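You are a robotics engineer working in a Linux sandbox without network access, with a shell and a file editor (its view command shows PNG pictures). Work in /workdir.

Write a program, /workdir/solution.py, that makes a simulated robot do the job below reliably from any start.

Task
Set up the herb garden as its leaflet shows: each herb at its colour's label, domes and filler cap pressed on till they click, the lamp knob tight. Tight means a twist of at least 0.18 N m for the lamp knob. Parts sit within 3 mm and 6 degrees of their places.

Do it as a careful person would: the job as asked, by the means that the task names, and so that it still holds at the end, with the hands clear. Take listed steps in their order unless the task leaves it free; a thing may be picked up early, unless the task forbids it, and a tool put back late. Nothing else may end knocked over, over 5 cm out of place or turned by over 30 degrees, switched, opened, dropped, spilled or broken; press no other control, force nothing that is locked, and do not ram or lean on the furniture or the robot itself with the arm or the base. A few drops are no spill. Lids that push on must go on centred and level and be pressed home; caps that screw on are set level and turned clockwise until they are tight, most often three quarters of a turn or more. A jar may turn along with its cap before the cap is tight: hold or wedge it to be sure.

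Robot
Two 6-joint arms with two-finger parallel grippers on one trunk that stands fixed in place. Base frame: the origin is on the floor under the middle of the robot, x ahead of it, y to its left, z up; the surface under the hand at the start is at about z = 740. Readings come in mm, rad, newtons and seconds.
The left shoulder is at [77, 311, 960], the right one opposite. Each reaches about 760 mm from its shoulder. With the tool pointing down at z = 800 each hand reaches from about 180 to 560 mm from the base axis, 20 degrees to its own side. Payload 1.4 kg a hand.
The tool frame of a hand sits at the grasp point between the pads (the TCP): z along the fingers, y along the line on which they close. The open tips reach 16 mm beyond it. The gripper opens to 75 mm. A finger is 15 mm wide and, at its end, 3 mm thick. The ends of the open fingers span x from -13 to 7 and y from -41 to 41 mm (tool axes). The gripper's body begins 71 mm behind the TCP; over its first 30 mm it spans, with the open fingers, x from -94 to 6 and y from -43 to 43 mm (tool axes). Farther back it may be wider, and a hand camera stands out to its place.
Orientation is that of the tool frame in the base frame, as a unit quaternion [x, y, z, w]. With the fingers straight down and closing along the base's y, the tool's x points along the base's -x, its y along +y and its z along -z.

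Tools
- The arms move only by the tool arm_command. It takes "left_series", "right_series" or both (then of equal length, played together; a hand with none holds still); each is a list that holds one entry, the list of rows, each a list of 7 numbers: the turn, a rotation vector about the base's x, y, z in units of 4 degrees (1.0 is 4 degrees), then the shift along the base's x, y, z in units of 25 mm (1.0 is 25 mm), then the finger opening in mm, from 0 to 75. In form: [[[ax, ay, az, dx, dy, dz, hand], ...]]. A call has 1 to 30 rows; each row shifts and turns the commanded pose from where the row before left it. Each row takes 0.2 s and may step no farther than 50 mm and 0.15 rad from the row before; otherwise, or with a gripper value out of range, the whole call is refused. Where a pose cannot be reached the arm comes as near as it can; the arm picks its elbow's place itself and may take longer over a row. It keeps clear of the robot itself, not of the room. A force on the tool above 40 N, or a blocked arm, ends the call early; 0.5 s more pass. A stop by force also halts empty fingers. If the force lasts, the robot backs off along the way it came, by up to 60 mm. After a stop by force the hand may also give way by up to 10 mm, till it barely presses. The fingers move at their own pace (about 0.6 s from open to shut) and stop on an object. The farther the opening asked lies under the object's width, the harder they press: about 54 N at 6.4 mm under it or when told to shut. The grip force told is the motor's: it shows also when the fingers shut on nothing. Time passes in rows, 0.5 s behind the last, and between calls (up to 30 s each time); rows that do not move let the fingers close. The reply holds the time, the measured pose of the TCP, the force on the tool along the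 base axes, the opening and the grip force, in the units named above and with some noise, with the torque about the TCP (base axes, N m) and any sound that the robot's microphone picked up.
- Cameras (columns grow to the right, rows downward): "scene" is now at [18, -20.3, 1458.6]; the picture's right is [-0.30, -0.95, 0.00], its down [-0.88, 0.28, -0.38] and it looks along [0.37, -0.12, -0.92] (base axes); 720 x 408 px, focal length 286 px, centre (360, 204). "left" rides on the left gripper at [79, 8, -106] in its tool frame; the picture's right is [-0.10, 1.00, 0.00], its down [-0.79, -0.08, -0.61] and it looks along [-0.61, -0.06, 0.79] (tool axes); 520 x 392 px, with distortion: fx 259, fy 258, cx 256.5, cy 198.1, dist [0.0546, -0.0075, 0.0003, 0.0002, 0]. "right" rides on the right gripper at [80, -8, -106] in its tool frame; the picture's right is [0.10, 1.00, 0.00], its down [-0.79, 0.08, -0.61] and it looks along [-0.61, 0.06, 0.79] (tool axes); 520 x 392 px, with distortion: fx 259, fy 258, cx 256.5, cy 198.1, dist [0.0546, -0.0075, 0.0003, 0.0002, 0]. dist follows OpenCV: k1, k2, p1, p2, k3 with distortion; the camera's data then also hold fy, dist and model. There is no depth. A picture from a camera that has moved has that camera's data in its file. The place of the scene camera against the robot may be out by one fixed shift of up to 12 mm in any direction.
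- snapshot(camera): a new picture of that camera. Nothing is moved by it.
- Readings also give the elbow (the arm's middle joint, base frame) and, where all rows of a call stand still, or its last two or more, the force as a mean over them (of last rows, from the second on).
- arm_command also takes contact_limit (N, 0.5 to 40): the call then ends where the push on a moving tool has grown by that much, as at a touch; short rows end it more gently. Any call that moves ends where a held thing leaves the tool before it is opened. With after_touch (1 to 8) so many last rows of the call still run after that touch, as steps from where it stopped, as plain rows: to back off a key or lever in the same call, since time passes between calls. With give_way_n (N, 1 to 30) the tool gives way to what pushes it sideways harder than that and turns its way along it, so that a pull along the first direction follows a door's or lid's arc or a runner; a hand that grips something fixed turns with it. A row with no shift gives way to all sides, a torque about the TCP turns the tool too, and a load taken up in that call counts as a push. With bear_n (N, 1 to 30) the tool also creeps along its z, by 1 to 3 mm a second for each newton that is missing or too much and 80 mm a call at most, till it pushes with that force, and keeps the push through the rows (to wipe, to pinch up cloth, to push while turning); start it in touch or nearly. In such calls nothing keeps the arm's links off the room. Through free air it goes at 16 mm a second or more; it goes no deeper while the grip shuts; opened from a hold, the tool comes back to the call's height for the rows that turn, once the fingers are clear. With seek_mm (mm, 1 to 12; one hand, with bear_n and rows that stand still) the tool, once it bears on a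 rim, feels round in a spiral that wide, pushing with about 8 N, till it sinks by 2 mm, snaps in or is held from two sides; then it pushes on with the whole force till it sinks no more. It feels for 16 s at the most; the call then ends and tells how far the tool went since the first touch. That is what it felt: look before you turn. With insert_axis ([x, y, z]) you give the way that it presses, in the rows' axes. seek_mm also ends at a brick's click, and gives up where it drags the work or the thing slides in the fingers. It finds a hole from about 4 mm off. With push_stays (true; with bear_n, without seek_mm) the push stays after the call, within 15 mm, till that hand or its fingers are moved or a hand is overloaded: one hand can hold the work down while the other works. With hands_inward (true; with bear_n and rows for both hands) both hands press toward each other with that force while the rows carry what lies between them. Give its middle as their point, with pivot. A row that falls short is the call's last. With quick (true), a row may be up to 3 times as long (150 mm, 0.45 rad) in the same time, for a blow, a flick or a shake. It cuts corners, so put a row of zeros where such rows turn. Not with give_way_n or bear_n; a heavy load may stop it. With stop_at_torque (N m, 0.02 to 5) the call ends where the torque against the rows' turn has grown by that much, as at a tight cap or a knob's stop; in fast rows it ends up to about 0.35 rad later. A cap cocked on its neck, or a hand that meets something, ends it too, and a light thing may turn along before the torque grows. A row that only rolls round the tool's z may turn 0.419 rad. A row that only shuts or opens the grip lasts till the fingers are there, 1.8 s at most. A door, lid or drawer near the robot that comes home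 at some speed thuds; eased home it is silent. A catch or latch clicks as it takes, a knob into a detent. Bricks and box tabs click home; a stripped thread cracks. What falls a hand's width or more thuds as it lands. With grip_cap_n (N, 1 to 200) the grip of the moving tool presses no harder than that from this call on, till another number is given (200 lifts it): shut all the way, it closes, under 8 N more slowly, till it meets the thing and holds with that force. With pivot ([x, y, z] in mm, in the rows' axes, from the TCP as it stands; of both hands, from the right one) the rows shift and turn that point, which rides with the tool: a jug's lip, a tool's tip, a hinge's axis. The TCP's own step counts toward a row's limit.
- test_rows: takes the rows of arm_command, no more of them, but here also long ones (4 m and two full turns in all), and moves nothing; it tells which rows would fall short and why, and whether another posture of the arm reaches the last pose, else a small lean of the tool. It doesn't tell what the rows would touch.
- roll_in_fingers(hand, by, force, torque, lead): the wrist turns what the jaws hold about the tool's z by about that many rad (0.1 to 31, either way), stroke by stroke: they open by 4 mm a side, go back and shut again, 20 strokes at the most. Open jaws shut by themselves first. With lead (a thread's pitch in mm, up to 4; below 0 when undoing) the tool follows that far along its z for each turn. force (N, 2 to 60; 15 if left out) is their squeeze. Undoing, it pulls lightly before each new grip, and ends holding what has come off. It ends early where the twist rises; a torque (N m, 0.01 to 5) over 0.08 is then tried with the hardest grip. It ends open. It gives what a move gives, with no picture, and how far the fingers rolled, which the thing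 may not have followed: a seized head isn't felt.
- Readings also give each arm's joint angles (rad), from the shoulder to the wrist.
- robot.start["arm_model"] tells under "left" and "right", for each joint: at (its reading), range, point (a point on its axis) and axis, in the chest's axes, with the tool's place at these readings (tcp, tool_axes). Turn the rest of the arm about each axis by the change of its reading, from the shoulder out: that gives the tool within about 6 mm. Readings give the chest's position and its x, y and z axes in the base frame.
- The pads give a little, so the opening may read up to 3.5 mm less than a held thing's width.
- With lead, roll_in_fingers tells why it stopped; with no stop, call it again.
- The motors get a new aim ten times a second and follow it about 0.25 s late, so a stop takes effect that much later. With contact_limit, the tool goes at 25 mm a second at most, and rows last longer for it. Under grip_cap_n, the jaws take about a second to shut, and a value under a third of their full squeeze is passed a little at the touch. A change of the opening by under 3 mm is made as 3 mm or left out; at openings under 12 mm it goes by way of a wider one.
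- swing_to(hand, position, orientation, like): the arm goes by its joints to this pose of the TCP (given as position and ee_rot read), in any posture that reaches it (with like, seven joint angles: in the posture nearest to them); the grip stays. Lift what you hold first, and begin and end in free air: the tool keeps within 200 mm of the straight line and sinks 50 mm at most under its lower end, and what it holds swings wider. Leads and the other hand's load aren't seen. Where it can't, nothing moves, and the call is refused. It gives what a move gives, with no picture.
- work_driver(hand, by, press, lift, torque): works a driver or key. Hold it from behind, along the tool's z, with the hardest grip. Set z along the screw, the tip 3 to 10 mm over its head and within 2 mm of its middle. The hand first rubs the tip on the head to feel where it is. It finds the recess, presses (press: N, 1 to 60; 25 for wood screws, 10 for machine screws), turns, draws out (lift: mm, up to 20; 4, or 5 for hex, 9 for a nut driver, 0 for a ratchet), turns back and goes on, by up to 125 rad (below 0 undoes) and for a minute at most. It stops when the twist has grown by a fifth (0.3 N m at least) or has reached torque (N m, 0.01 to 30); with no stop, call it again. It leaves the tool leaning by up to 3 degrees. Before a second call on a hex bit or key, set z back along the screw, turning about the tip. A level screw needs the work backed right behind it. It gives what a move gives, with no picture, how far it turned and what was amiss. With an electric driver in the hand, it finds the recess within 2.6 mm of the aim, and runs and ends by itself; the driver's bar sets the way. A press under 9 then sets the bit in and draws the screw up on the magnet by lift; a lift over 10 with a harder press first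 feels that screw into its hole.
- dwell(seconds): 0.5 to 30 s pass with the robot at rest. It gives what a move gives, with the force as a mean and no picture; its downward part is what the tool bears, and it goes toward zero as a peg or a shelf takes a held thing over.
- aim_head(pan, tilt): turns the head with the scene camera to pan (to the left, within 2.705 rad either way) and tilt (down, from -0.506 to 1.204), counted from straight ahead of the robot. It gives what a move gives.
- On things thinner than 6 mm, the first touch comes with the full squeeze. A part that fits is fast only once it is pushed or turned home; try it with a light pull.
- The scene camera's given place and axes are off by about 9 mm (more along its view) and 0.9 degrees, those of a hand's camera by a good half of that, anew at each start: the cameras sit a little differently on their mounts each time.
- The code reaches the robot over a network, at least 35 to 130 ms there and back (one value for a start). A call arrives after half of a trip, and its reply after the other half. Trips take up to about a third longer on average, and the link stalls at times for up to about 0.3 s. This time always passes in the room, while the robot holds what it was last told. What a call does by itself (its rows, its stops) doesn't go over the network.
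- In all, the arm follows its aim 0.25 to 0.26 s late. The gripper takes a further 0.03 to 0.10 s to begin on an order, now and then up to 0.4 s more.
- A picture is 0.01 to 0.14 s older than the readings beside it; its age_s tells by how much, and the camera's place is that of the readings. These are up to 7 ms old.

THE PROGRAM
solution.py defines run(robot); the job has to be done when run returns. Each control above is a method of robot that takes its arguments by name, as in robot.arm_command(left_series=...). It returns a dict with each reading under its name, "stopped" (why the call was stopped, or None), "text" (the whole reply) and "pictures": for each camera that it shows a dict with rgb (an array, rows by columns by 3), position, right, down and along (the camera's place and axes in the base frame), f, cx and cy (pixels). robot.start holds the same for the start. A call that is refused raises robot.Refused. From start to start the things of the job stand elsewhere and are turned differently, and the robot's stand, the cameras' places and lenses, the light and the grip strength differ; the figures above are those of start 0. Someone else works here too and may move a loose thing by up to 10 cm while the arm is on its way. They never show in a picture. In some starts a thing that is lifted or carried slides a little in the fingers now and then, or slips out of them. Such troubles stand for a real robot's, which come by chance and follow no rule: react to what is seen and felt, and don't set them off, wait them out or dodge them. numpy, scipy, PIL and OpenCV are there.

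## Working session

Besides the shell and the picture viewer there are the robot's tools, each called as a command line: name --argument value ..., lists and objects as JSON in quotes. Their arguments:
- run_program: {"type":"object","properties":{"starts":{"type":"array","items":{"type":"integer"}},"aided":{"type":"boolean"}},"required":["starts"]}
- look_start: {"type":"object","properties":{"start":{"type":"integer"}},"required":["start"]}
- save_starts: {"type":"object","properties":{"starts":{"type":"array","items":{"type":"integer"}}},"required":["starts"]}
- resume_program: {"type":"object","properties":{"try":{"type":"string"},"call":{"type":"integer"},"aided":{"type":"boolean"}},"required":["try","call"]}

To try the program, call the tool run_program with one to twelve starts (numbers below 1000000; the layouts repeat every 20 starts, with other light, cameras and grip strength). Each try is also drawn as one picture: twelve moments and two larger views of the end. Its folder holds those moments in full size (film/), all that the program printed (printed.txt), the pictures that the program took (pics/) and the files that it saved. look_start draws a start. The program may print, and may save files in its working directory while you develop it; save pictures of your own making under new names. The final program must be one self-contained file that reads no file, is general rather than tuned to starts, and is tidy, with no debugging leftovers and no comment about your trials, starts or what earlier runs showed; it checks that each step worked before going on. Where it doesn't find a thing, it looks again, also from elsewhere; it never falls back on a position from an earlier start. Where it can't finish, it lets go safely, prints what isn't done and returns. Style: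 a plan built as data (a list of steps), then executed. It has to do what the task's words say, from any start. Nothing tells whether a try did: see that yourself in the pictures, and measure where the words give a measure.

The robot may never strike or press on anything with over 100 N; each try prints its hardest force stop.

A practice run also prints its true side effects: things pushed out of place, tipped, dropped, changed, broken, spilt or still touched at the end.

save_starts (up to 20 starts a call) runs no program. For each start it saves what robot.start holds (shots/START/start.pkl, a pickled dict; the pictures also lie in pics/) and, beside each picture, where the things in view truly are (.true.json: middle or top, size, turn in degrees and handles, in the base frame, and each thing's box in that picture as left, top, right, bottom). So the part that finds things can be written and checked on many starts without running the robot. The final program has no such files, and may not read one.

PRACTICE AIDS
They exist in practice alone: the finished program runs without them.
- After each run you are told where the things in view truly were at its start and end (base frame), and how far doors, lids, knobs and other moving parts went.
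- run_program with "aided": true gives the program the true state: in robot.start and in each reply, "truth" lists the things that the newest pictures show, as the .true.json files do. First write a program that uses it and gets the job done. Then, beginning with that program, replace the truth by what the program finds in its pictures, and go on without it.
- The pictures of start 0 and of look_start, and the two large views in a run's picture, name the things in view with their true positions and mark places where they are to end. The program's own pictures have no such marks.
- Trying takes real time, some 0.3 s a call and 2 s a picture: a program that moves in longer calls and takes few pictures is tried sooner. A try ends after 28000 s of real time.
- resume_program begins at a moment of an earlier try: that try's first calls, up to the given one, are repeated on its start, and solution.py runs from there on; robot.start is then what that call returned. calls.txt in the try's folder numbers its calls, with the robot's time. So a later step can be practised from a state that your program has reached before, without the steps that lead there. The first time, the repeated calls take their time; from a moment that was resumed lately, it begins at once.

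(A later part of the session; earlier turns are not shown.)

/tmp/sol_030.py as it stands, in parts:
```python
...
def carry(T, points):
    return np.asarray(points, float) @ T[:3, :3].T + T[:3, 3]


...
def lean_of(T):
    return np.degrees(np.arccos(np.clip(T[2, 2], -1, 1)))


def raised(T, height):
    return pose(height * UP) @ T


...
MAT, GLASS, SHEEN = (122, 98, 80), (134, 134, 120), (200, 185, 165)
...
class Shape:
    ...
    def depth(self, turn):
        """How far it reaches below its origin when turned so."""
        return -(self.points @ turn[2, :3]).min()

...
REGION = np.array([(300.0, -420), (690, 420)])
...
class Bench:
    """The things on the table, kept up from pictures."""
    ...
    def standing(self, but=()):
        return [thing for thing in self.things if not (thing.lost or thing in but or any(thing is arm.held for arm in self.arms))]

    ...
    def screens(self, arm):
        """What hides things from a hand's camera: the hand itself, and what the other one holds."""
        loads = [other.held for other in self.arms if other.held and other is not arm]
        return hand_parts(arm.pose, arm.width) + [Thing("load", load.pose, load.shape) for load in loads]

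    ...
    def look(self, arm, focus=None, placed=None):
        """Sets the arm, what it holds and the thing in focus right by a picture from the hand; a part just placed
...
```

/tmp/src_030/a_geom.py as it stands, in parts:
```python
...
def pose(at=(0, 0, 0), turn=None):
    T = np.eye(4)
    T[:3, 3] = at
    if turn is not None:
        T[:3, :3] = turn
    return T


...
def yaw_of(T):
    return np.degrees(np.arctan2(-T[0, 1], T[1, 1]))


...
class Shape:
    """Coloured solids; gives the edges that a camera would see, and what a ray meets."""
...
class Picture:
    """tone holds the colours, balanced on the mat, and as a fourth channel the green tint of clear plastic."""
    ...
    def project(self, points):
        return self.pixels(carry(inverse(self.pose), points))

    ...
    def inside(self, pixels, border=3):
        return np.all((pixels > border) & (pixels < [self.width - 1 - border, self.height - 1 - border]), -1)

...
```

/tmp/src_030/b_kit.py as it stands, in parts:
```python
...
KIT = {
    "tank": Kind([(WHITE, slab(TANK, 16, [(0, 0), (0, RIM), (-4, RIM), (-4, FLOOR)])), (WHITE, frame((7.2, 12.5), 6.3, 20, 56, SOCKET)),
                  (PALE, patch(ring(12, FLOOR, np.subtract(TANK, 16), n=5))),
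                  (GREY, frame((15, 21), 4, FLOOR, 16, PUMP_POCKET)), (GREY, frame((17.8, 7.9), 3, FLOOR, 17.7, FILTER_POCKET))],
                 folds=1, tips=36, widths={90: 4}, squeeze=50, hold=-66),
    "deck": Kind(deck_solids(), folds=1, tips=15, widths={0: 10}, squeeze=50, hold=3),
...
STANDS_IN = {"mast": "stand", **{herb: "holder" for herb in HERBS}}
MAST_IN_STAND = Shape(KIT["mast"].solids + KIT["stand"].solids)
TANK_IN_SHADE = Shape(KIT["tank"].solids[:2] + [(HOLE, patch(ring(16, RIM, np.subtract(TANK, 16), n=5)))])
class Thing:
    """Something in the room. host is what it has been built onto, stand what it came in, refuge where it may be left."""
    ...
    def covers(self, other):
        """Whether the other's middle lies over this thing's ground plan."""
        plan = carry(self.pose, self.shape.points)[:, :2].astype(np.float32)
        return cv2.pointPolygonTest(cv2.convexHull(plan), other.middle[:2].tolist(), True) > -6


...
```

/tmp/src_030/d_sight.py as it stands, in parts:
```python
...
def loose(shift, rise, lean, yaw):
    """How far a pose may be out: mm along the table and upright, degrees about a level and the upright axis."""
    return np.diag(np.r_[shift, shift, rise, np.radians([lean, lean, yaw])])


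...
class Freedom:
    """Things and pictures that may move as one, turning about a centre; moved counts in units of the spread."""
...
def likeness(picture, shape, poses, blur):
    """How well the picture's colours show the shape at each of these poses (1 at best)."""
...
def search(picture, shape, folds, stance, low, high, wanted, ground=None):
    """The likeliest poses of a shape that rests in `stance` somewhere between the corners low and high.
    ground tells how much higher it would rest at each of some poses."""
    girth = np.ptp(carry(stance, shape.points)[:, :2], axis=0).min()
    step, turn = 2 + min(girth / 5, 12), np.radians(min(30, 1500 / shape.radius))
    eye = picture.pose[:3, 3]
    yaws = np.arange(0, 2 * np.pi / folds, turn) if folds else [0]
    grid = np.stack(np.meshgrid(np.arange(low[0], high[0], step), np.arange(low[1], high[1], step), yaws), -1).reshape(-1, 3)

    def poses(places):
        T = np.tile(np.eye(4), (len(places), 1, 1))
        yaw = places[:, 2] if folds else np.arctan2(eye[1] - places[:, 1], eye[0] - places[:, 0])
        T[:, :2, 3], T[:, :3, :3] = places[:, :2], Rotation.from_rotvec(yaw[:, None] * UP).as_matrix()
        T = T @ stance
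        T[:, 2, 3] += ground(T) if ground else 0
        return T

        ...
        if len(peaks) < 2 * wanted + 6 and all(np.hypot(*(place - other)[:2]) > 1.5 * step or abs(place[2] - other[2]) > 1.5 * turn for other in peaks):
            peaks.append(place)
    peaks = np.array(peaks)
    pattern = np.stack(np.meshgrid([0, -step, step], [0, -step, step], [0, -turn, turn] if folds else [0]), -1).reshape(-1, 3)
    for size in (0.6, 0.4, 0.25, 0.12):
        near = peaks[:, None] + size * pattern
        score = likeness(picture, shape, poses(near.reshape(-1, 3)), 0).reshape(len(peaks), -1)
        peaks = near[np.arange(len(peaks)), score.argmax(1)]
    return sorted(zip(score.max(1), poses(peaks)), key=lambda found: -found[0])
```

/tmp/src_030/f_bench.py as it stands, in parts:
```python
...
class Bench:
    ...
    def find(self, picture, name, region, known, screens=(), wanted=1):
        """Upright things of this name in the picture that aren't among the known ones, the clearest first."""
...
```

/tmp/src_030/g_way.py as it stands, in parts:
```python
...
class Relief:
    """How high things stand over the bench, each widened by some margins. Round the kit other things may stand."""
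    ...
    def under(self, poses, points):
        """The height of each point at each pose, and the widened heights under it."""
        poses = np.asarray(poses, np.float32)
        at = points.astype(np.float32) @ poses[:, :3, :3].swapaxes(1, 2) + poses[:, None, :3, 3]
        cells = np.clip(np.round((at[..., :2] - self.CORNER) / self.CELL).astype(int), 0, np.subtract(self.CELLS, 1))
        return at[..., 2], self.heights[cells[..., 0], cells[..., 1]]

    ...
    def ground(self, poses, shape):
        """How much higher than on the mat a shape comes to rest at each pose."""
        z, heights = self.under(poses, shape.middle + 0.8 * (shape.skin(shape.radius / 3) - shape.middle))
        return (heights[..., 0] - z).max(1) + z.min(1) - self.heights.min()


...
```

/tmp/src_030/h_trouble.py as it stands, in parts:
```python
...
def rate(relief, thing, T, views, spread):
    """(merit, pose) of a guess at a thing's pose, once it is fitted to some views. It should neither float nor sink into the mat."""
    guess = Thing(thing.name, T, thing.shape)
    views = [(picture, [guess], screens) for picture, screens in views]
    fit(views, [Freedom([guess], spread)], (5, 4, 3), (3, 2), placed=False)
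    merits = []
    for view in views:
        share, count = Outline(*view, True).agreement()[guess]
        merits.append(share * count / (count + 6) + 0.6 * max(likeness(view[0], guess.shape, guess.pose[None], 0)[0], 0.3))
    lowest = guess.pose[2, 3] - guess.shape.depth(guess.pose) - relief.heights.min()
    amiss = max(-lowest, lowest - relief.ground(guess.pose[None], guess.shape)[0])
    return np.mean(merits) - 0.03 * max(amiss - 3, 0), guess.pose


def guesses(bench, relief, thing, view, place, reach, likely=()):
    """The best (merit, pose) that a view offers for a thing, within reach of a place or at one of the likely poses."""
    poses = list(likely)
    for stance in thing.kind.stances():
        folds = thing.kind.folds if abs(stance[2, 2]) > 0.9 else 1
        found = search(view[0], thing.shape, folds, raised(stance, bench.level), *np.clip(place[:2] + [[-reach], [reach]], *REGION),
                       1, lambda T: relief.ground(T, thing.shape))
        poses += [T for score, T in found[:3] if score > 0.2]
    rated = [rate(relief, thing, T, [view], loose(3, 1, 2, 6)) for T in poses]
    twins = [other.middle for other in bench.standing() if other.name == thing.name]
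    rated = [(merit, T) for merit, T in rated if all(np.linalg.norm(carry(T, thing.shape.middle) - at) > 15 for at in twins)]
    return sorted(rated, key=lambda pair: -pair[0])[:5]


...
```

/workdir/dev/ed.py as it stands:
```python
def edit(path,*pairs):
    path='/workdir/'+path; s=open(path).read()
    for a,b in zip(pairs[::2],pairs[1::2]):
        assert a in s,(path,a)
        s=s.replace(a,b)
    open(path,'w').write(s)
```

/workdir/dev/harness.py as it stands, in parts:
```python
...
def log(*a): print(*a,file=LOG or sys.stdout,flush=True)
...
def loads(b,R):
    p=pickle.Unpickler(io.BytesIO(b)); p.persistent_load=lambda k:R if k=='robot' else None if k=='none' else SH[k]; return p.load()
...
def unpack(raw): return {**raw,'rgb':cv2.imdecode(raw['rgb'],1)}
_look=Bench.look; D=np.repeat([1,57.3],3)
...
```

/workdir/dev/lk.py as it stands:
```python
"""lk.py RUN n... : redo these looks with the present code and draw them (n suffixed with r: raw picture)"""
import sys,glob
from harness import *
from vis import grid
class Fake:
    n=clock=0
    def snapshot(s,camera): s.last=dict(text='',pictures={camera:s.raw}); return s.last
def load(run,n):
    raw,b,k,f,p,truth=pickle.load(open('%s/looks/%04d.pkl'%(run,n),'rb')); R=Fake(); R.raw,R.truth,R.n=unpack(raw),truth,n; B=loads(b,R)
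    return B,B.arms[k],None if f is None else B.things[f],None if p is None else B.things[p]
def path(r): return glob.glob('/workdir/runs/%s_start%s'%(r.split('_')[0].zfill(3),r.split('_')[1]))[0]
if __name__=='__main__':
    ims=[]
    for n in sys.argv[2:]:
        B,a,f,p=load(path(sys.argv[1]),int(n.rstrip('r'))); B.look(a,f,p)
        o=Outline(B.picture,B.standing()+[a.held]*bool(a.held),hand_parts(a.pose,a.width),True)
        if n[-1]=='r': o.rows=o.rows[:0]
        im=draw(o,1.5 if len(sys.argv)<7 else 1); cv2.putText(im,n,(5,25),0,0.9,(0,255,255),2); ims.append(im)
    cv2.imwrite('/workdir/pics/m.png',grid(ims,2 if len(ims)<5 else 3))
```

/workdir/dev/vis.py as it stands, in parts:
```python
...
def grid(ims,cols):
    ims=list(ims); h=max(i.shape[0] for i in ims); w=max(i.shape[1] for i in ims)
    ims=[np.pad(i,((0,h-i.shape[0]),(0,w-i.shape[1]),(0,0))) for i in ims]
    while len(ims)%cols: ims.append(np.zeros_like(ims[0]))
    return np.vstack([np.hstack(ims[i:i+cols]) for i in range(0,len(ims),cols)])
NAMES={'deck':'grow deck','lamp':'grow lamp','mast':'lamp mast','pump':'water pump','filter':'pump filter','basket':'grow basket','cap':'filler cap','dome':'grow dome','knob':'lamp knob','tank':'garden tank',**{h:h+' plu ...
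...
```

```bash
cd /workdir/dev; ls ../runs/031_start41/looks; cat > t54.py <<'E'
from lk import *
import glob
run=path(sys.argv[1]); ims=[]
for f in sorted(glob.glob(run+'/looks/s*.pkl')):
    raw,b,c,truth=pickle.load(open(f,'rb')); raw=unpack(raw); p=Picture(raw); px=p.project(np.array([(617,125,833.)]))[0]
    print(f[-9:],c,px)
    if p.inside(px[None],-20)[0]:
        k=5 if c=='scene' else 2; im=cv2.resize(raw['rgb'][...,::-1],None,fx=k,fy=k,interpolation=cv2.INTER_CUBIC); im=cv2.copyMakeBorder(im,300,300,300,300,0); x,y=(px*k+300).astype(int); im=im[y-230:y+230,x-190:x+190]
        ims.append(np.ascontiguousarray(im if c=='scene' else im[::-1,::-1]))
cv2.imwrite('/workdir/pics/m.png',grid(ims,4))
E
python t54.py 31_41
```

```text
s0004.pkl
s0006.pkl
s0008.pkl
s0011.pkl
s0014.pkl
s0017.pkl
s0020.pkl
s0024.pkl
s0027.pkl
s0030.pkl
s0033.pkl
s0004.pkl scene [323.9 176.6]
s0006.pkl scene [392.7 116.7]
s0008.pkl scene [250.9 137.4]
s0011.pkl left [226.4 235.2]
s0014.pkl left [197.2 274. ]
s0017.pkl left [187.9 203.1]
s0020.pkl left [399.1 203.5]
s0024.pkl right [429.2 244.5]
s0027.pkl right [491.  288.7]
s0030.pkl right [525.5 218.5]
s0033.pkl right [213.5 287.7]
```

View /workdir/pics/m.png

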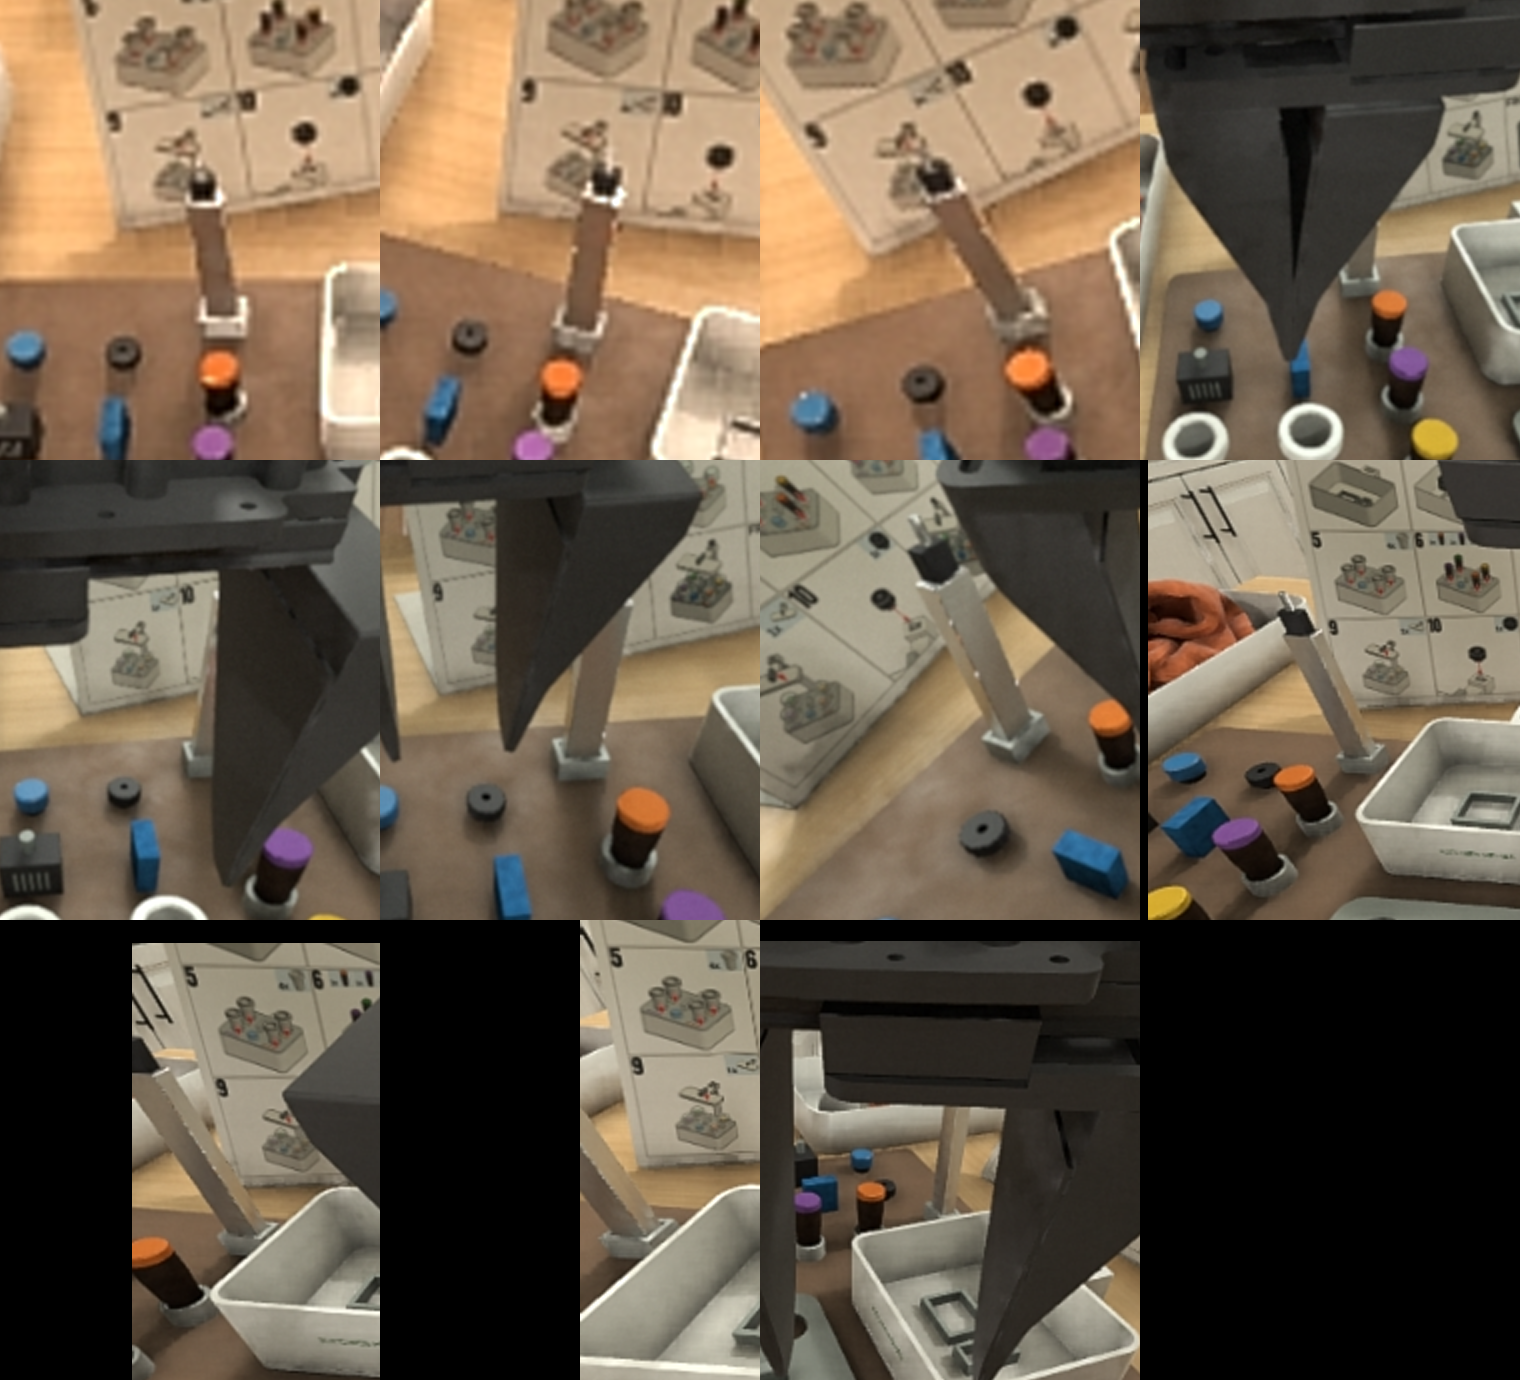

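```bash
cd /workdir/dev; cat > t55.py <<'E'
from lk import *
import glob
m=KIT['mast'].solids
DULL=Shape([(MAT,m[0][1])]+m[1:2]+KIT['stand'].solids)
SH={'bare':KIT['mast'].shape,'in':MAST_IN_STAND,'dull':DULL}
for run in sys.argv[1:]:
    for f in sorted(glob.glob(path(run)+'/looks/s*.pkl')):
        raw,b,c,truth=pickle.load(open(f,'rb'))
        if c!='scene': continue
        B=loads(b,Fake()); p=Picture(unpack(raw)); s=run+' '+f[-8:-4]
        known=[]
        for name in KIT:
            if name!='mast' and KIT[name].count: known+=B.find(p,name,REGION,known,(),KIT[name].count)
        ref=[t for t in known if t.name=='chive'][0].pose[:2,3]+(80,7)
        for k,shape in SH.items():
            res=[]
            for score,T in search(p,shape,2,pose(B.level*UP),*REGION,2):
                thing=Thing('mast',T,shape)
                if score>0.2 and not any(o.covers(thing) for o in known):
                    share,count=fit([(p,[thing],())],[Freedom([thing],loose(4,0,0,8))],(5,3),(2,2),placed=False)[thing]
                    res.append((score+share*count/(count+4),score,np.linalg.norm(thing.pose[:2,3]-ref),yaw_of(thing.pose),count))
            t=max([r for r in res if r[2]<12],default=(0,0,0,0,0)); fl=max([r for r in res if r[2]>=12],default=(0,0,0,0,0))
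            s+=' | %s T%.2f(%.2f) e%.0f y%.0f n%d F%.2f'%(k,t[0],t[1],t[2],(t[3]+90)%180-90,t[4],fl[0])
        print(s,flush=True)
E
(OMP_NUM_THREADS=1 python t55.py 31_41 31_33 31_39 28_2{0,1,2,3,4,5,6,7,8,9} 28_3{0,1} > /tmp/o1.txt 2>&1 & OMP_NUM_THREADS=1 python t55.py 25_{0,1,2,3,4,5,6,7,8,9,11,13} > /tmp/o2.txt 2>&1; wait); cat /tmp/o1.txt /tmp/o2.txt | cut -c1-170
```

```text
31_41 0004 | bare T0.00(0.00) e0 y0 n0 F0.59 | in T0.00(0.00) e0 y0 n0 F0.63 | dull T1.08(0.24) e2 y7 n58 F0.56
31_41 0006 | bare T0.00(0.00) e0 y0 n0 F0.71 | in T0.00(0.00) e0 y0 n0 F0.59 | dull T0.00(0.00) e0 y0 n0 F0.62
31_41 0008 | bare T0.00(0.00) e0 y0 n0 F0.55 | in T0.00(0.00) e0 y0 n0 F0.64 | dull T0.97(0.23) e1 y19 n56 F0.80
31_33 0004 | bare T0.00(0.00) e0 y0 n0 F0.40 | in T0.93(0.30) e1 y-5 n70 F0.00 | dull T1.35(0.51) e2 y12 n56 F0.70
31_39 0004 | bare T0.00(0.00) e0 y0 n0 F0.43 | in T0.00(0.00) e0 y0 n0 F0.00 | dull T1.36(0.50) e2 y11 n57 F0.68
31_39 0006 | bare T0.00(0.00) e0 y0 n0 F0.00 | in T0.86(0.31) e3 y-10 n62 F0.00 | dull T1.28(0.49) e2 y6 n57 F0.74
28_20 0004 | bare T0.92(0.29) e7 y-10 n58 F0.00 | in T1.03(0.36) e1 y-2 n82 F0.00 | dull T1.25(0.42) e1 y11 n74 F0.67
28_21 0004 | bare T0.00(0.00) e0 y0 n0 F0.37 | in T0.00(0.00) e0 y0 n0 F0.00 | dull T1.22(0.42) e5 y-9 n56 F0.76
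28_21 0006 | bare T0.00(0.00) e0 y0 n0 F0.00 | in T1.09(0.36) e3 y-9 n61 F0.00 | dull T1.24(0.43) e4 y-8 n55 F0.71
28_22 0004 | bare T0.00(0.00) e0 y0 n0 F0.37 | in T0.91(0.32) e2 y-5 n68 F0.34 | dull T1.29(0.44) e2 y7 n62 F0.69
28_23 0004 | bare T0.00(0.00) e0 y0 n0 F0.00 | in T1.10(0.39) e2 y-6 n81 F0.00 | dull T1.12(0.39) e1 y10 n74 F0.70
28_24 0004 | bare T0.00(0.00) e0 y0 n0 F0.34 | in T1.10(0.36) e2 y-0 n80 F0.00 | dull T1.33(0.47) e1 y10 n72 F0.72
28_25 0004 | bare T0.00(0.00) e0 y0 n0 F0.44 | in T0.00(0.00) e0 y0 n0 F0.39 | dull T1.24(0.49) e3 y13 n57 F0.82
28_25 0006 | bare T0.00(0.00) e0 y0 n0 F0.36 | in T0.00(0.00) e0 y0 n0 F0.00 | dull T1.25(0.45) e2 y-11 n56 F0.72
28_25 0008 | bare T0.00(0.00) e0 y0 n0 F0.36 | in T0.89(0.30) e2 y-5 n63 F0.00 | dull T1.17(0.46) e4 y14 n57 F0.62
28_26 0004 | bare T0.00(0.00) e0 y0 n0 F0.42 | in T0.94(0.34) e2 y-7 n70 F0.00 | dull T1.32(0.46) e1 y11 n62 F0.63
28_27 0004 | bare T0.00(0.00) e0 y0 n0 F0.38 | in T0.00(0.00) e0 y0 n0 F0.38 | dull T1.27(0.44) e1 y8 n61 F0.67
28_27 0006 | bare T0.00(0.00) e0 y0 n0 F0.39 | in T0.00(0.00) e0 y0 n0 F0.66 | dull T1.29(0.47) e0 y-7 n61 F0.65
28_27 0008 | bare T0.00(0.00) e0 y0 n0 F0.36 | in T0.70(0.26) e1 y53 n64 F0.00 | dull T1.23(0.45) e0 y-1 n61 F0.67
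28_28 0004 | bare T0.00(0.00) e0 y0 n0 F0.48 | in T0.94(0.29) e4 y2 n62 F0.36 | dull T1.32(0.51) e1 y13 n51 F0.67
28_29 0004 | bare T0.00(0.00) e0 y0 n0 F0.00 | in T0.00(0.00) e0 y0 n0 F0.00 | dull T1.28(0.51) e1 y11 n51 F0.62
28_29 0006 | bare T0.00(0.00) e0 y0 n0 F0.00 | in T0.00(0.00) e0 y0 n0 F0.00 | dull T1.28(0.45) e0 y9 n56 F0.62
28_29 0008 | bare T0.00(0.00) e0 y0 n0 F0.39 | in T0.00(0.00) e0 y0 n0 F0.57 | dull T1.31(0.46) e3 y11 n55 F0.66
28_30 0004 | bare T0.00(0.00) e0 y0 n0 F0.38 | in T0.86(0.26) e2 y20 n71 F0.60 | dull T1.33(0.47) e1 y8 n57 F0.66
28_30 0006 | bare T0.00(0.00) e0 y0 n0 F0.57 | in T0.00(0.00) e0 y0 n0 F0.00 | dull T1.30(0.47) e2 y6 n59 F0.56
28_30 0008 | bare T0.00(0.00) e0 y0 n0 F0.54 | in T0.96(0.31) e1 y-5 n66 F0.00 | dull T1.17(0.38) e1 y-8 n60 F0.66
28_31 0004 | bare T0.80(0.26) e9 y-22 n54 F0.44 | in T1.13(0.41) e2 y-2 n76 F0.00 | dull T1.30(0.46) e3 y-5 n64 F0.70
25_0 0004 | bare T0.00(0.00) e0 y0 n0 F0.45 | in T1.04(0.34) e3 y-8 n70 F0.00 | dull T1.32(0.47) e1 y9 n61 F0.66
Traceback (most recent call last):
  File "/workdir/dev/t55.py", line 7, in <module>
    for f in sorted(glob.glob(path(run)+'/looks/s*.pkl')):
                              ~~~~^^^^^
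  File "/workdir/dev/lk.py", line 11, in path
    def path(r): return glob.glob('/workdir/runs/%s_start%s'%(r.split('_')[0].zfill(3),r.split('_')[1]))[0]
                        ~~~~~~~~~~~~~~~~~~~~~~~~~~~~~~~~~~~~~~~~~~~~~~~~~~~~~~~~~~~~~~~~~~~~~~~~~~~~~~~~^^^
IndexError: list index out of range
```

```bash
cd /workdir; ls /tmp/sol_030.py && cp /tmp/sol_030.py dev/sol_030.py; cat > /tmp/e4.py <<'E'
import sys; sys.path[:0]=['/workdir/dev']
from ed import edit
edit('src/b_kit.py',
'MAST_IN_STAND = Shape(KIT["mast"].solids + KIT["stand"].solids)',
'MAST_IN_STAND = Shape([(MAT, KIT["mast"].solids[0][1]), KIT["mast"].solids[1], *KIT["stand"].solids])     # its sides mirror the mat')
edit('src/d_sight.py',
'''    return sorted(zip(score.max(1), poses(peaks)), key=lambda found: -found[0])
''','''    return sorted(zip(score.max(1), poses(peaks)), key=lambda found: -found[0])


def slanted(picture, shape, T, ground):
    """The likeliest pose near T for a shape that may lean on other things; ground tells at what height it would rest."""
    draw, elite = np.random.default_rng(0), T[None]
    for size in (1, 0.7, 0.5, 0.3, 0.2, 0.1):
        steps = draw.normal(0, size * np.array([shape.radius / 5, shape.radius / 5, 0, 0.4, 0.4, 0.15]), (500, 6))
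        poses = elite[draw.integers(len(elite), size=len(steps))] @ pose(shape.middle)
        poses[:, :3, 3] += steps[:, :3]
        poses[:, :3, :3] = Rotation.from_rotvec(steps[:, 3:]).as_matrix() @ poses[:, :3, :3]
        poses = poses @ pose(-shape.middle)
        poses[:, 2, 3] = ground(poses) + draw.normal(0, 2, len(poses))
        poses = np.r_[elite, poses]
        elite = poses[np.argsort(-likeness(picture, shape, poses, 2 * size))[:10]]
    return elite[0]
''',
'''    ground tells how much higher it would rest at each of some poses."""''','''    ground tells at what height it would rest at each of some poses."""''',
'''        T[:, 2, 3] += ground(T) if ground else 0
''','''        T[:, 2, 3] = ground(T) if ground else stance[2, 3]
''')
edit('src/g_way.py',
'''        """How much higher than on the mat a shape comes to rest at each pose."""
        z, heights = self.under(poses, shape.middle + 0.8 * (shape.skin(shape.radius / 3) - shape.middle))
        return (heights[..., 0] - z).max(1) + z.min(1) - self.heights.min()''',
'''        """At what height a shape's origin comes to rest when it is lowered at each pose; it slips by what its rim only grazes."""
        skin = shape.skin(shape.radius / 4)
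        heights = self.under(poses, shape.middle + 0.8 * (skin - shape.middle))[1][..., 0]
        return (heights - poses[:, 2, :3] @ skin.T).max(1)''')
edit('src/h_trouble.py',
'''    lowest = guess.pose[2, 3] - guess.shape.depth(guess.pose) - relief.heights.min()
    amiss = max(-lowest, lowest - relief.ground(guess.pose[None], guess.shape)[0])
''','''    height = guess.pose[2, 3]
    amiss = max(relief.heights.min() + guess.shape.depth(guess.pose) - height, height - relief.ground(guess.pose[None], guess.shape)[0])
''',
'''    poses = list(likely)
''','''    ground, poses = functools.partial(relief.ground, shape=thing.shape), list(likely)
''',
'''        found = search(view[0], thing.shape, folds, raised(stance, bench.level), *np.clip(place[:2] + [[-reach], [reach]], *REGION),
                       1, lambda T: relief.ground(T, thing.shape))
        poses += [T for score, T in found[:3] if score > 0.2]
''','''        found = search(view[0], thing.shape, folds, stance, *np.clip(place[:2] + [[-reach], [reach]], *REGION), 1, ground)
        found = [T for score, T in found[:3] if score > 0.15]
        poses += found + [slanted(view[0], thing.shape, T, ground) for T in found[:2]]
''')
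E
python /tmp/e4.py; cat > dev/t56.py <<'E'
"""replay pairs of glances after a loss: t56.py name RUN_START [k]"""
import sys,re,time
from lk import *
name=sys.argv[1]
for r in sys.argv[2:]:
    run=path(r); ns=[]; armed=False
    for l in open(run+'/log.txt'):
        if re.match(r'\d+ \d+s glance',l): ns.append(int(l.split()[0]))
        if l.startswith('SOUGHT'):
            if l.split()[1]==name and not armed:
                armed=' False ' in l; print(r,l.strip())
                use=ns[:2] if armed else ns[-2:]; views=[]
                for n in use:
                    B,a,f,p=load(run,n); harness._look(B,a) if 0 else J.Bench.look(B,a); views.append((B.picture,B.standing()+B.screens(a)))
                t=[t for t in B.things if t.lost and t.name==name][0]; rel=Relief(B,[a.held for a in B.arms]); t0=time.time()
                print('  true',[(carry(B.F,e['centre']).round().tolist(),e.get('tilt')) for e in B.robot.truth if e['name'].startswith(NAMES[name])])
                f=lambda rated:[(round(float(m),2),round(lean_of(T)),carry(T,t.shape.middle).round().astype(int).tolist()) for m,T in rated[:4]]
                rated=guesses(B,rel,t,views[0],t.middle,150,[t.pose]); print('  first',f(rated))
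                rated+=guesses(B,rel,t,views[1],carry(rated[0][1],t.shape.middle),25); print('  secnd',f(rated[5:]))
                res=sorted((rate(rel,t,T,views,loose(4,4,6,8)) for _,T in rated),key=lambda p:-p[0]); print('  both ',f(res),'%.0fs'%(time.time()-t0))
            ns=[]
E
cd dev; (python t56.py deck 28_29 28_31; python t56.py lamp 28_27 28_23) 2>&1 | grep -v "<module>" | cut -c1-220
```

```text
/tmp/sol_030.py
28_29 SOUGHT deck False at [396.9 -205.7 817.3] lean 1 true [392.2 -149.2 776.2]
  true [([392.0, -149.0, 776.0], 11)]
  first [(1.26, 11, [392, -150, 777]), (0.64, 4, [387, -153, 788]), (0.64, 4, [387, -153, 788]), (0.48, 1, [529, -59, 812])]
  secnd [(1.31, 11, [392, -149, 777]), (1.31, 11, [392, -149, 777]), (1.29, 11, [392, -149, 778]), (0.44, 1, [380, -159, 789])]
  both  [(1.28, 11, [392, -149, 776]), (1.28, 11, [392, -149, 776]), (1.28, 11, [392, -149, 776]), (1.27, 11, [392, -149, 776])] 2s
28_31 SOUGHT deck False at [435.3 -37.2 846.4] lean 0 true [530 -39.1 792.7]
  true [([530.0, -39.0, 793.0], 32)]
  first [(0.56, 2, [472, -42, 813]), (0.47, 1, [474, -42, 813]), (0.45, 2, [472, -43, 814]), (0.43, 179, [583, 89, 899])]
  secnd [(0.49, 2, [464, -38, 811]), (0.48, 2, [464, -38, 811]), (0.42, 6, [455, -42, 814]), (0.41, 4, [459, -40, 812])]
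  both  [(0.5, 3, [474, -39, 811]), (0.49, 0, [466, -39, 809]), (0.46, 0, [466, -39, 809]), (0.43, 1, [474, -40, 812])] 3s
28_27 SOUGHT lamp False at [495.6 -146.8 916.4] lean 0 true [502.9 -147.9 790.1]
  true [([503.0, -148.0, 790.0], 37)]
  first [(1.19, 38, [503, -150, 793]), (0.86, 22, [504, -150, 799]), (0.65, 2, [510, -134, 762]), (0.51, 2, [500, -154, 824])]
  secnd [(0.66, 1, [514, -139, 761]), (0.65, 16, [512, -144, 777]), (0.62, 25, [505, -144, 791]), (0.58, 4, [515, -138, 761])]
  both  [(1.26, 37, [503, -149, 790]), (0.61, 27, [504, -150, 795]), (0.51, 7, [503, -155, 817]), (0.49, 4, [501, -154, 823])] 2s
28_23 SOUGHT lamp True at [552.5 -249.6 762.3] lean 0 true [552.2 -249.2 761.9]
  true [([552.0, -249.0, 762.0], 0)]
  first [(1.24, 1, [553, -249, 763]), (1.24, 1, [553, -249, 763]), (1.2, 0, [553, -250, 764]), (1.14, 0, [552, -250, 765])]
  secnd [(1.3, 0, [552, -250, 763]), (1.3, 0, [552, -250, 763]), (1.3, 1, [552, -250, 763]), (1.29, 0, [552, -250, 763])]
  both  [(1.22, 1, [552, -249, 763]), (1.22, 1, [552, -249, 763]), (1.22, 1, [552, -249, 763]), (1.22, 1, [552, -249, 763])] 2s
```

```bash
cd /workdir; ls; ls src dev; wc -l src/*; cat dev/build.py; cat dev/harness.py
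```

```text
dev
pics
runs
shots
solution.py
src
start0
tab.py
dev:
__pycache__
ba.py
ba1.pkl
ba2.pkl
ba2.py
base.py
build.py
cam.py
crop.py
dims.json
ed.py
err.pkl
fing.pkl
geo2.py
harness.py
kin.py
kitp.py
lk.py
mont.py
par.sh
replay.py
rs.py
rv.sh
sol_030.py
st.sh
survey.pkl
t1.py
t10.py
t11.py
t12.py
t13.py
t14.py
t15.py
t16.py
t17.py
t18.py
t19.py
t2.py
t20.py
t21.py
t22.py
t23.py
t24.py
t25.py
t26.py
t27.py
t28.py
t3.py
t30.py
t31.py
t32.py
t33.py
t34.py
t35.py
t36.py
t37.py
t38.py
t39.py
t4.py
t40.py
t41.py
t42.py
t43.py
t44.py
t45.py
t46.py
t47.py
t48.py
t49.py
t5.py
t50.py
t51.py
t52.py
t53.py
t54.py
t55.py
t56.py
t6.py
t7.py
t8.py
t9.py
vis.py
when.py
x_knob.py
zm.py
zr.py

src:
__pycache__
a_geom.py
b_kit.py
c_chain.py
d_sight.py
e_arm.py
f_bench.py
g_way.py
h_skills.py
h_trouble.py
head.txt
i_job.py
      0 src/__pycache__
    329 src/a_geom.py
    146 src/b_kit.py
     68 src/c_chain.py
    256 src/d_sight.py
    161 src/e_arm.py
    252 src/f_bench.py
    225 src/g_way.py
    240 src/h_skills.py
    110 src/h_trouble.py
      6 src/head.txt
    150 src/i_job.py
   1943 total
"""src -> one tidy file"""
import re,sys,glob
parts=[]
for f in sorted(glob.glob('/workdir/src/[a-i]_*.py')):
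    s=re.sub(r'(?m)^from [a-i]_\w+ import \*\n','',open(f).read())
    s=re.sub(r'(?m)^ *(if .*: )?print\(" .*\n','',s)
    parts.append(s.strip('\n'))
s=open('/workdir/src/head.txt').read()+'\n\n\n'.join(parts)+'\n'
for a,b in [('shares = refit((picture, self.things, hand), Freedom([picture, *hand]','refit((picture, self.things, hand), Freedom([picture, *hand]'),
 ('''self.width, self.force = reply[self.side + "_grip_width"], np.array(reply[self.side + "_contact_force"])
        self.torque = np.array(reply[self.side + "_ft_torque"])''','self.width = reply[self.side + "_grip_width"]')]:
    assert a in s,a
    s=s.replace(a,b)
open(sys.argv[1] if sys.argv[1:] else '/workdir/solution.py','w').write(s); compile(s,'s','exec'); print(s.count('\n'),'lines; longest',max(map(len,s.split('\n'))))
import sys,os,pickle,time,traceback,io,re; sys.path[:0]=['/workdir/src']
import numpy as np, cv2
import i_job as J
from i_job import *
from vis import draw,frame_of,NAMES
import h_skills,f_bench,h_trouble,g_way
np.set_printoptions(precision=1,suppress=True,linewidth=200)
LOG=None
def short(s): return re.sub(r' +',' ',s).replace('[ ','[').replace(' ]',']').replace('-0. ','0 ').replace('. ',' ').replace('.]',']')
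def log(*a): print(*a,file=LOG or sys.stdout,flush=True)
class Proxy:
    def __init__(s,r): s.r=r; s.start=r.start; s.Refused=r.Refused; s.n=0; s.truth=None; s.clock=0
    def __getattr__(s,k):
        f=getattr(s.r,k)
        def g(**kw):
            s.n+=1; rep=f(**kw)
            if rep.get('truth') is not None: s.truth=rep['truth']['things'] if isinstance(rep['truth'],dict) else rep['truth']
            s.clock=rep.get('clock',s.clock)
            for l in rep['text'].split('\n'):
                if any(w in l.lower() for w in('heard','crack','out of reach','click','thud','snap')): log('  SOUND',s.n,l[:300])
            if rep.get('stopped'): log('  STOP',s.n,rep['stopped'])
            s.last=rep
            return rep
        return g
SH={**{('s',n):k.shape for n,k in KIT.items()},**{('k',n):k for n,k in KIT.items()},('s','shade'):TANK_IN_SHADE}; ID={id(v):k for k,v in SH.items()}
def dumps(B):
    f=io.BytesIO(); p=pickle.Pickler(f); p.persistent_id=lambda o:'robot' if o is B.robot else 'none' if isinstance(o,Picture) else ID.get(id(o)); p.dump(B); return f.getvalue()
def loads(b,R):
    p=pickle.Unpickler(io.BytesIO(b)); p.persistent_load=lambda k:R if k=='robot' else None if k=='none' else SH[k]; return p.load()
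def true_of(truth,t,F):
    c=[carry(F,e['centre']) for e in truth or [] if e['name'].startswith(NAMES.get(t.name,'?'))]
    return min(c,key=lambda p:np.linalg.norm(p-t.middle)) if c else None
def pack(raw): return {**{k:v for k,v in raw.items() if k!='rgb'},'rgb':cv2.imencode('.png',np.asarray(raw['rgb']))[1]}
def unpack(raw): return {**raw,'rgb':cv2.imdecode(raw['rgb'],1)}
_look=Bench.look; D=np.repeat([1,57.3],3)
def look(B,arm,focus=None,placed=None):
    R=B.robot; p0=arm.pose; g0=arm.grasp; f0=focus.pose if focus else None; before=dumps(B)
    sh=_look(B,arm,focus,placed)
    f=sys._getframe(1)
    while f.f_code.co_name in('servo','behold','<lambda>'): f=f.f_back
    s='%d %.0fs %s %s tcp%s y%.0f t%.0f fix%s w%.1f %.2f'%(R.n,R.clock,f.f_code.co_name,arm.side[0],arm.pose[:3,3].round(),yaw_of(arm.pose),np.degrees(np.arcsin(arm.pose[2,0]))*-1,between(p0,arm.pose)*D,arm.width,share_of(sh,B.standing(),100)[0])
    if focus: s+=' | %s %.2f/%d d%s'%(focus.name,*share_of(sh,B.group(focus)),(between(f0,focus.pose)*D)[[0,1,5]])
    part=arm.held or placed
    if part:
        s+=' | %s %.2f/%d'%(part.name,*sh[part])
        if arm.held and np.abs(g0-arm.grasp).max()>1e-4: s+=' SLID%s'%(between(g0,arm.grasp)*D)
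        rel=inverse(B.named('tank')[0].pose)@part.pose; s+=' rel%s'%(rel[:3,3])
    for t in (focus,part):
        if t is not None and hasattr(B,'F') and true_of(R.truth,t,B.F) is not None and t.name not in('tank','lamp'): s+=' E:%s%s'%(t.name[:3],t.middle-true_of(R.truth,t,B.F))
    log(short(s))
    if LOG:
        os.makedirs('looks',exist_ok=True)
        ix=lambda t:None if t is None else B.things.index(t)
        pickle.dump((pack(R.last['pictures'][arm.side]),before,B.arms.index(arm),ix(focus),ix(placed),R.truth),open('looks/%04d.pkl'%R.n,'wb'))
    return sh
Bench.look=look
_snap=Bench.snap
def snap(B,c):
    p=_snap(B,c)
    if LOG and sys._getframe(1).f_code.co_name=='survey':
        os.makedirs('looks',exist_ok=True); pickle.dump((pack(B.robot.last['pictures'][c]),dumps(B),c,B.robot.truth),open('looks/s%04d.pkl'%B.robot.n,'wb'))
    return p
Bench.snap=snap
_print=print
def both(*a,**k):
    log('P',short(' '.join(map(str,a))))
    if LOG and not str(a[0]).startswith(' ') and '(forced)' not in str(a[0]): _print(str(a[0])[:110])
J.print=h_skills.print=f_bench.print=h_trouble.print=g_way.print=both
DROP={}; STEP=[0]
_play=Arm.play
def play(arm,aims,rest=1,**o):
    fs=[]; f=sys._getframe(1)
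    while f: fs.append(f.f_code.co_name); f=f.f_back
    if arm.held and STEP[0] in DROP and 'travel' in fs and 'rid' not in fs:
        r=min(DROP.pop(STEP[0]),len(aims)-3); t=arm.held; arm.held=None; w=arm.opening; a0=arm.aim; rows=[]
        for k,aim in enumerate(aims[:r+3]):
            st=between(a0,aim); a0=aim; rows.append([*(np.degrees(st[3:])/4).tolist(),*(st[:3]/25).tolist(),float(w if k<r else min(arm.width+6,75))])
        arm.aim=a0; arm.read(arm.robot.arm_command(**{arm.side+'_series':[rows]})); _play(arm,[],2)
        t.pose=arm.pose@arm.grasp; t.lost=True; log('DROPPED',t.name,'row',r,'of',len(aims),t.middle)
        raise Trouble(f'(forced) the {t.name} has slipped')
    return _play(arm,aims,rest,**o)
Arm.play=play
_seek=h_trouble.seek
def seek(B,t,likely=()):
    ok=_seek(B,t,likely); tr=true_of(B.robot.truth,t,B.F); log(short('SOUGHT %s %s at %s lean %.0f true %s'%(t.name,ok,t.middle,lean_of(t.pose),tr))); return ok
h_trouble.seek=seek
_turn=h_trouble.choose_turn
def choose_turn(B,t):
    g=_turn(B,t)
    if g: log(short('TURN %s %s lean %.0f>%.0f tilt %.0f>%.0f yaw %.0f>%.0f w%.0f to %s'%(t.name,g.arm.side[0],lean_of(t.pose),lean_of(g.goal),tilt_of(t.pose@g.tool),tilt_of(g.goal@g.tool),yaw_of(t.pose@g.tool),yaw_of(g.goal@g.tool),g.width,g.goal[:3,3])))
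    return g
h_trouble.choose_turn=choose_turn
def main(robot,resume=None,first=0,last=99,after=None,before=None,file=None,drops=None):
    global LOG
    LOG=open('log.txt','w'); R=Proxy(robot); t0=time.time()
    try:
        if resume: b,R.n=pickle.load(open(f'/workdir/runs/{resume}/state{file or first}.pkl','rb')); B=loads(b,R)
        else: B=Bench(R); pickle.dump(dict(R.start),open('start.pkl','wb'))
        if before: before(B)
        DROP.update(drops or {})
        for k,step in list(enumerate(J.PLAN))+[(len(J.PLAN),None)]:
            if k<first: continue
            if k==1: B.F,*q=frame_of([(t.name,t.pose) for t in B.things]); log('survey level %.1f'%B.level,np.array(q),[carry(inverse(B.F),t.pose[:3,3]) for t in B.named('mat')])
            pickle.dump((dumps(B),R.n),open(f'state{k}.pkl','wb')); log('== STEP',k,'call',R.n,step and step[0])
            if k>last or step is None: break
            STEP[0]=k
            if not J.attempt(B,*step):
                both('GAVE UP at %d %s'%(k,step[0]))
                if not drops or k in(1,2,5,19,20,21): break
                J.attempt(B,'clear',J.clear_hands); B.things=[t for t in B.things if not t.lost]
                for t in B.things:
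                    if not t.upright: t.name='junk'; t.kind=KIT['holder']
        if after: after(B)
        J.attempt(B,'clear',J.clear_hands)
    except Exception: traceback.print_exc(limit=-3,file=sys.stdout); log(traceback.format_exc())
    print('calls',R.n,'clock %.0f real %.0f'%(R.clock,time.time()-t0))wc: src/__pycache__: Is a directory
```

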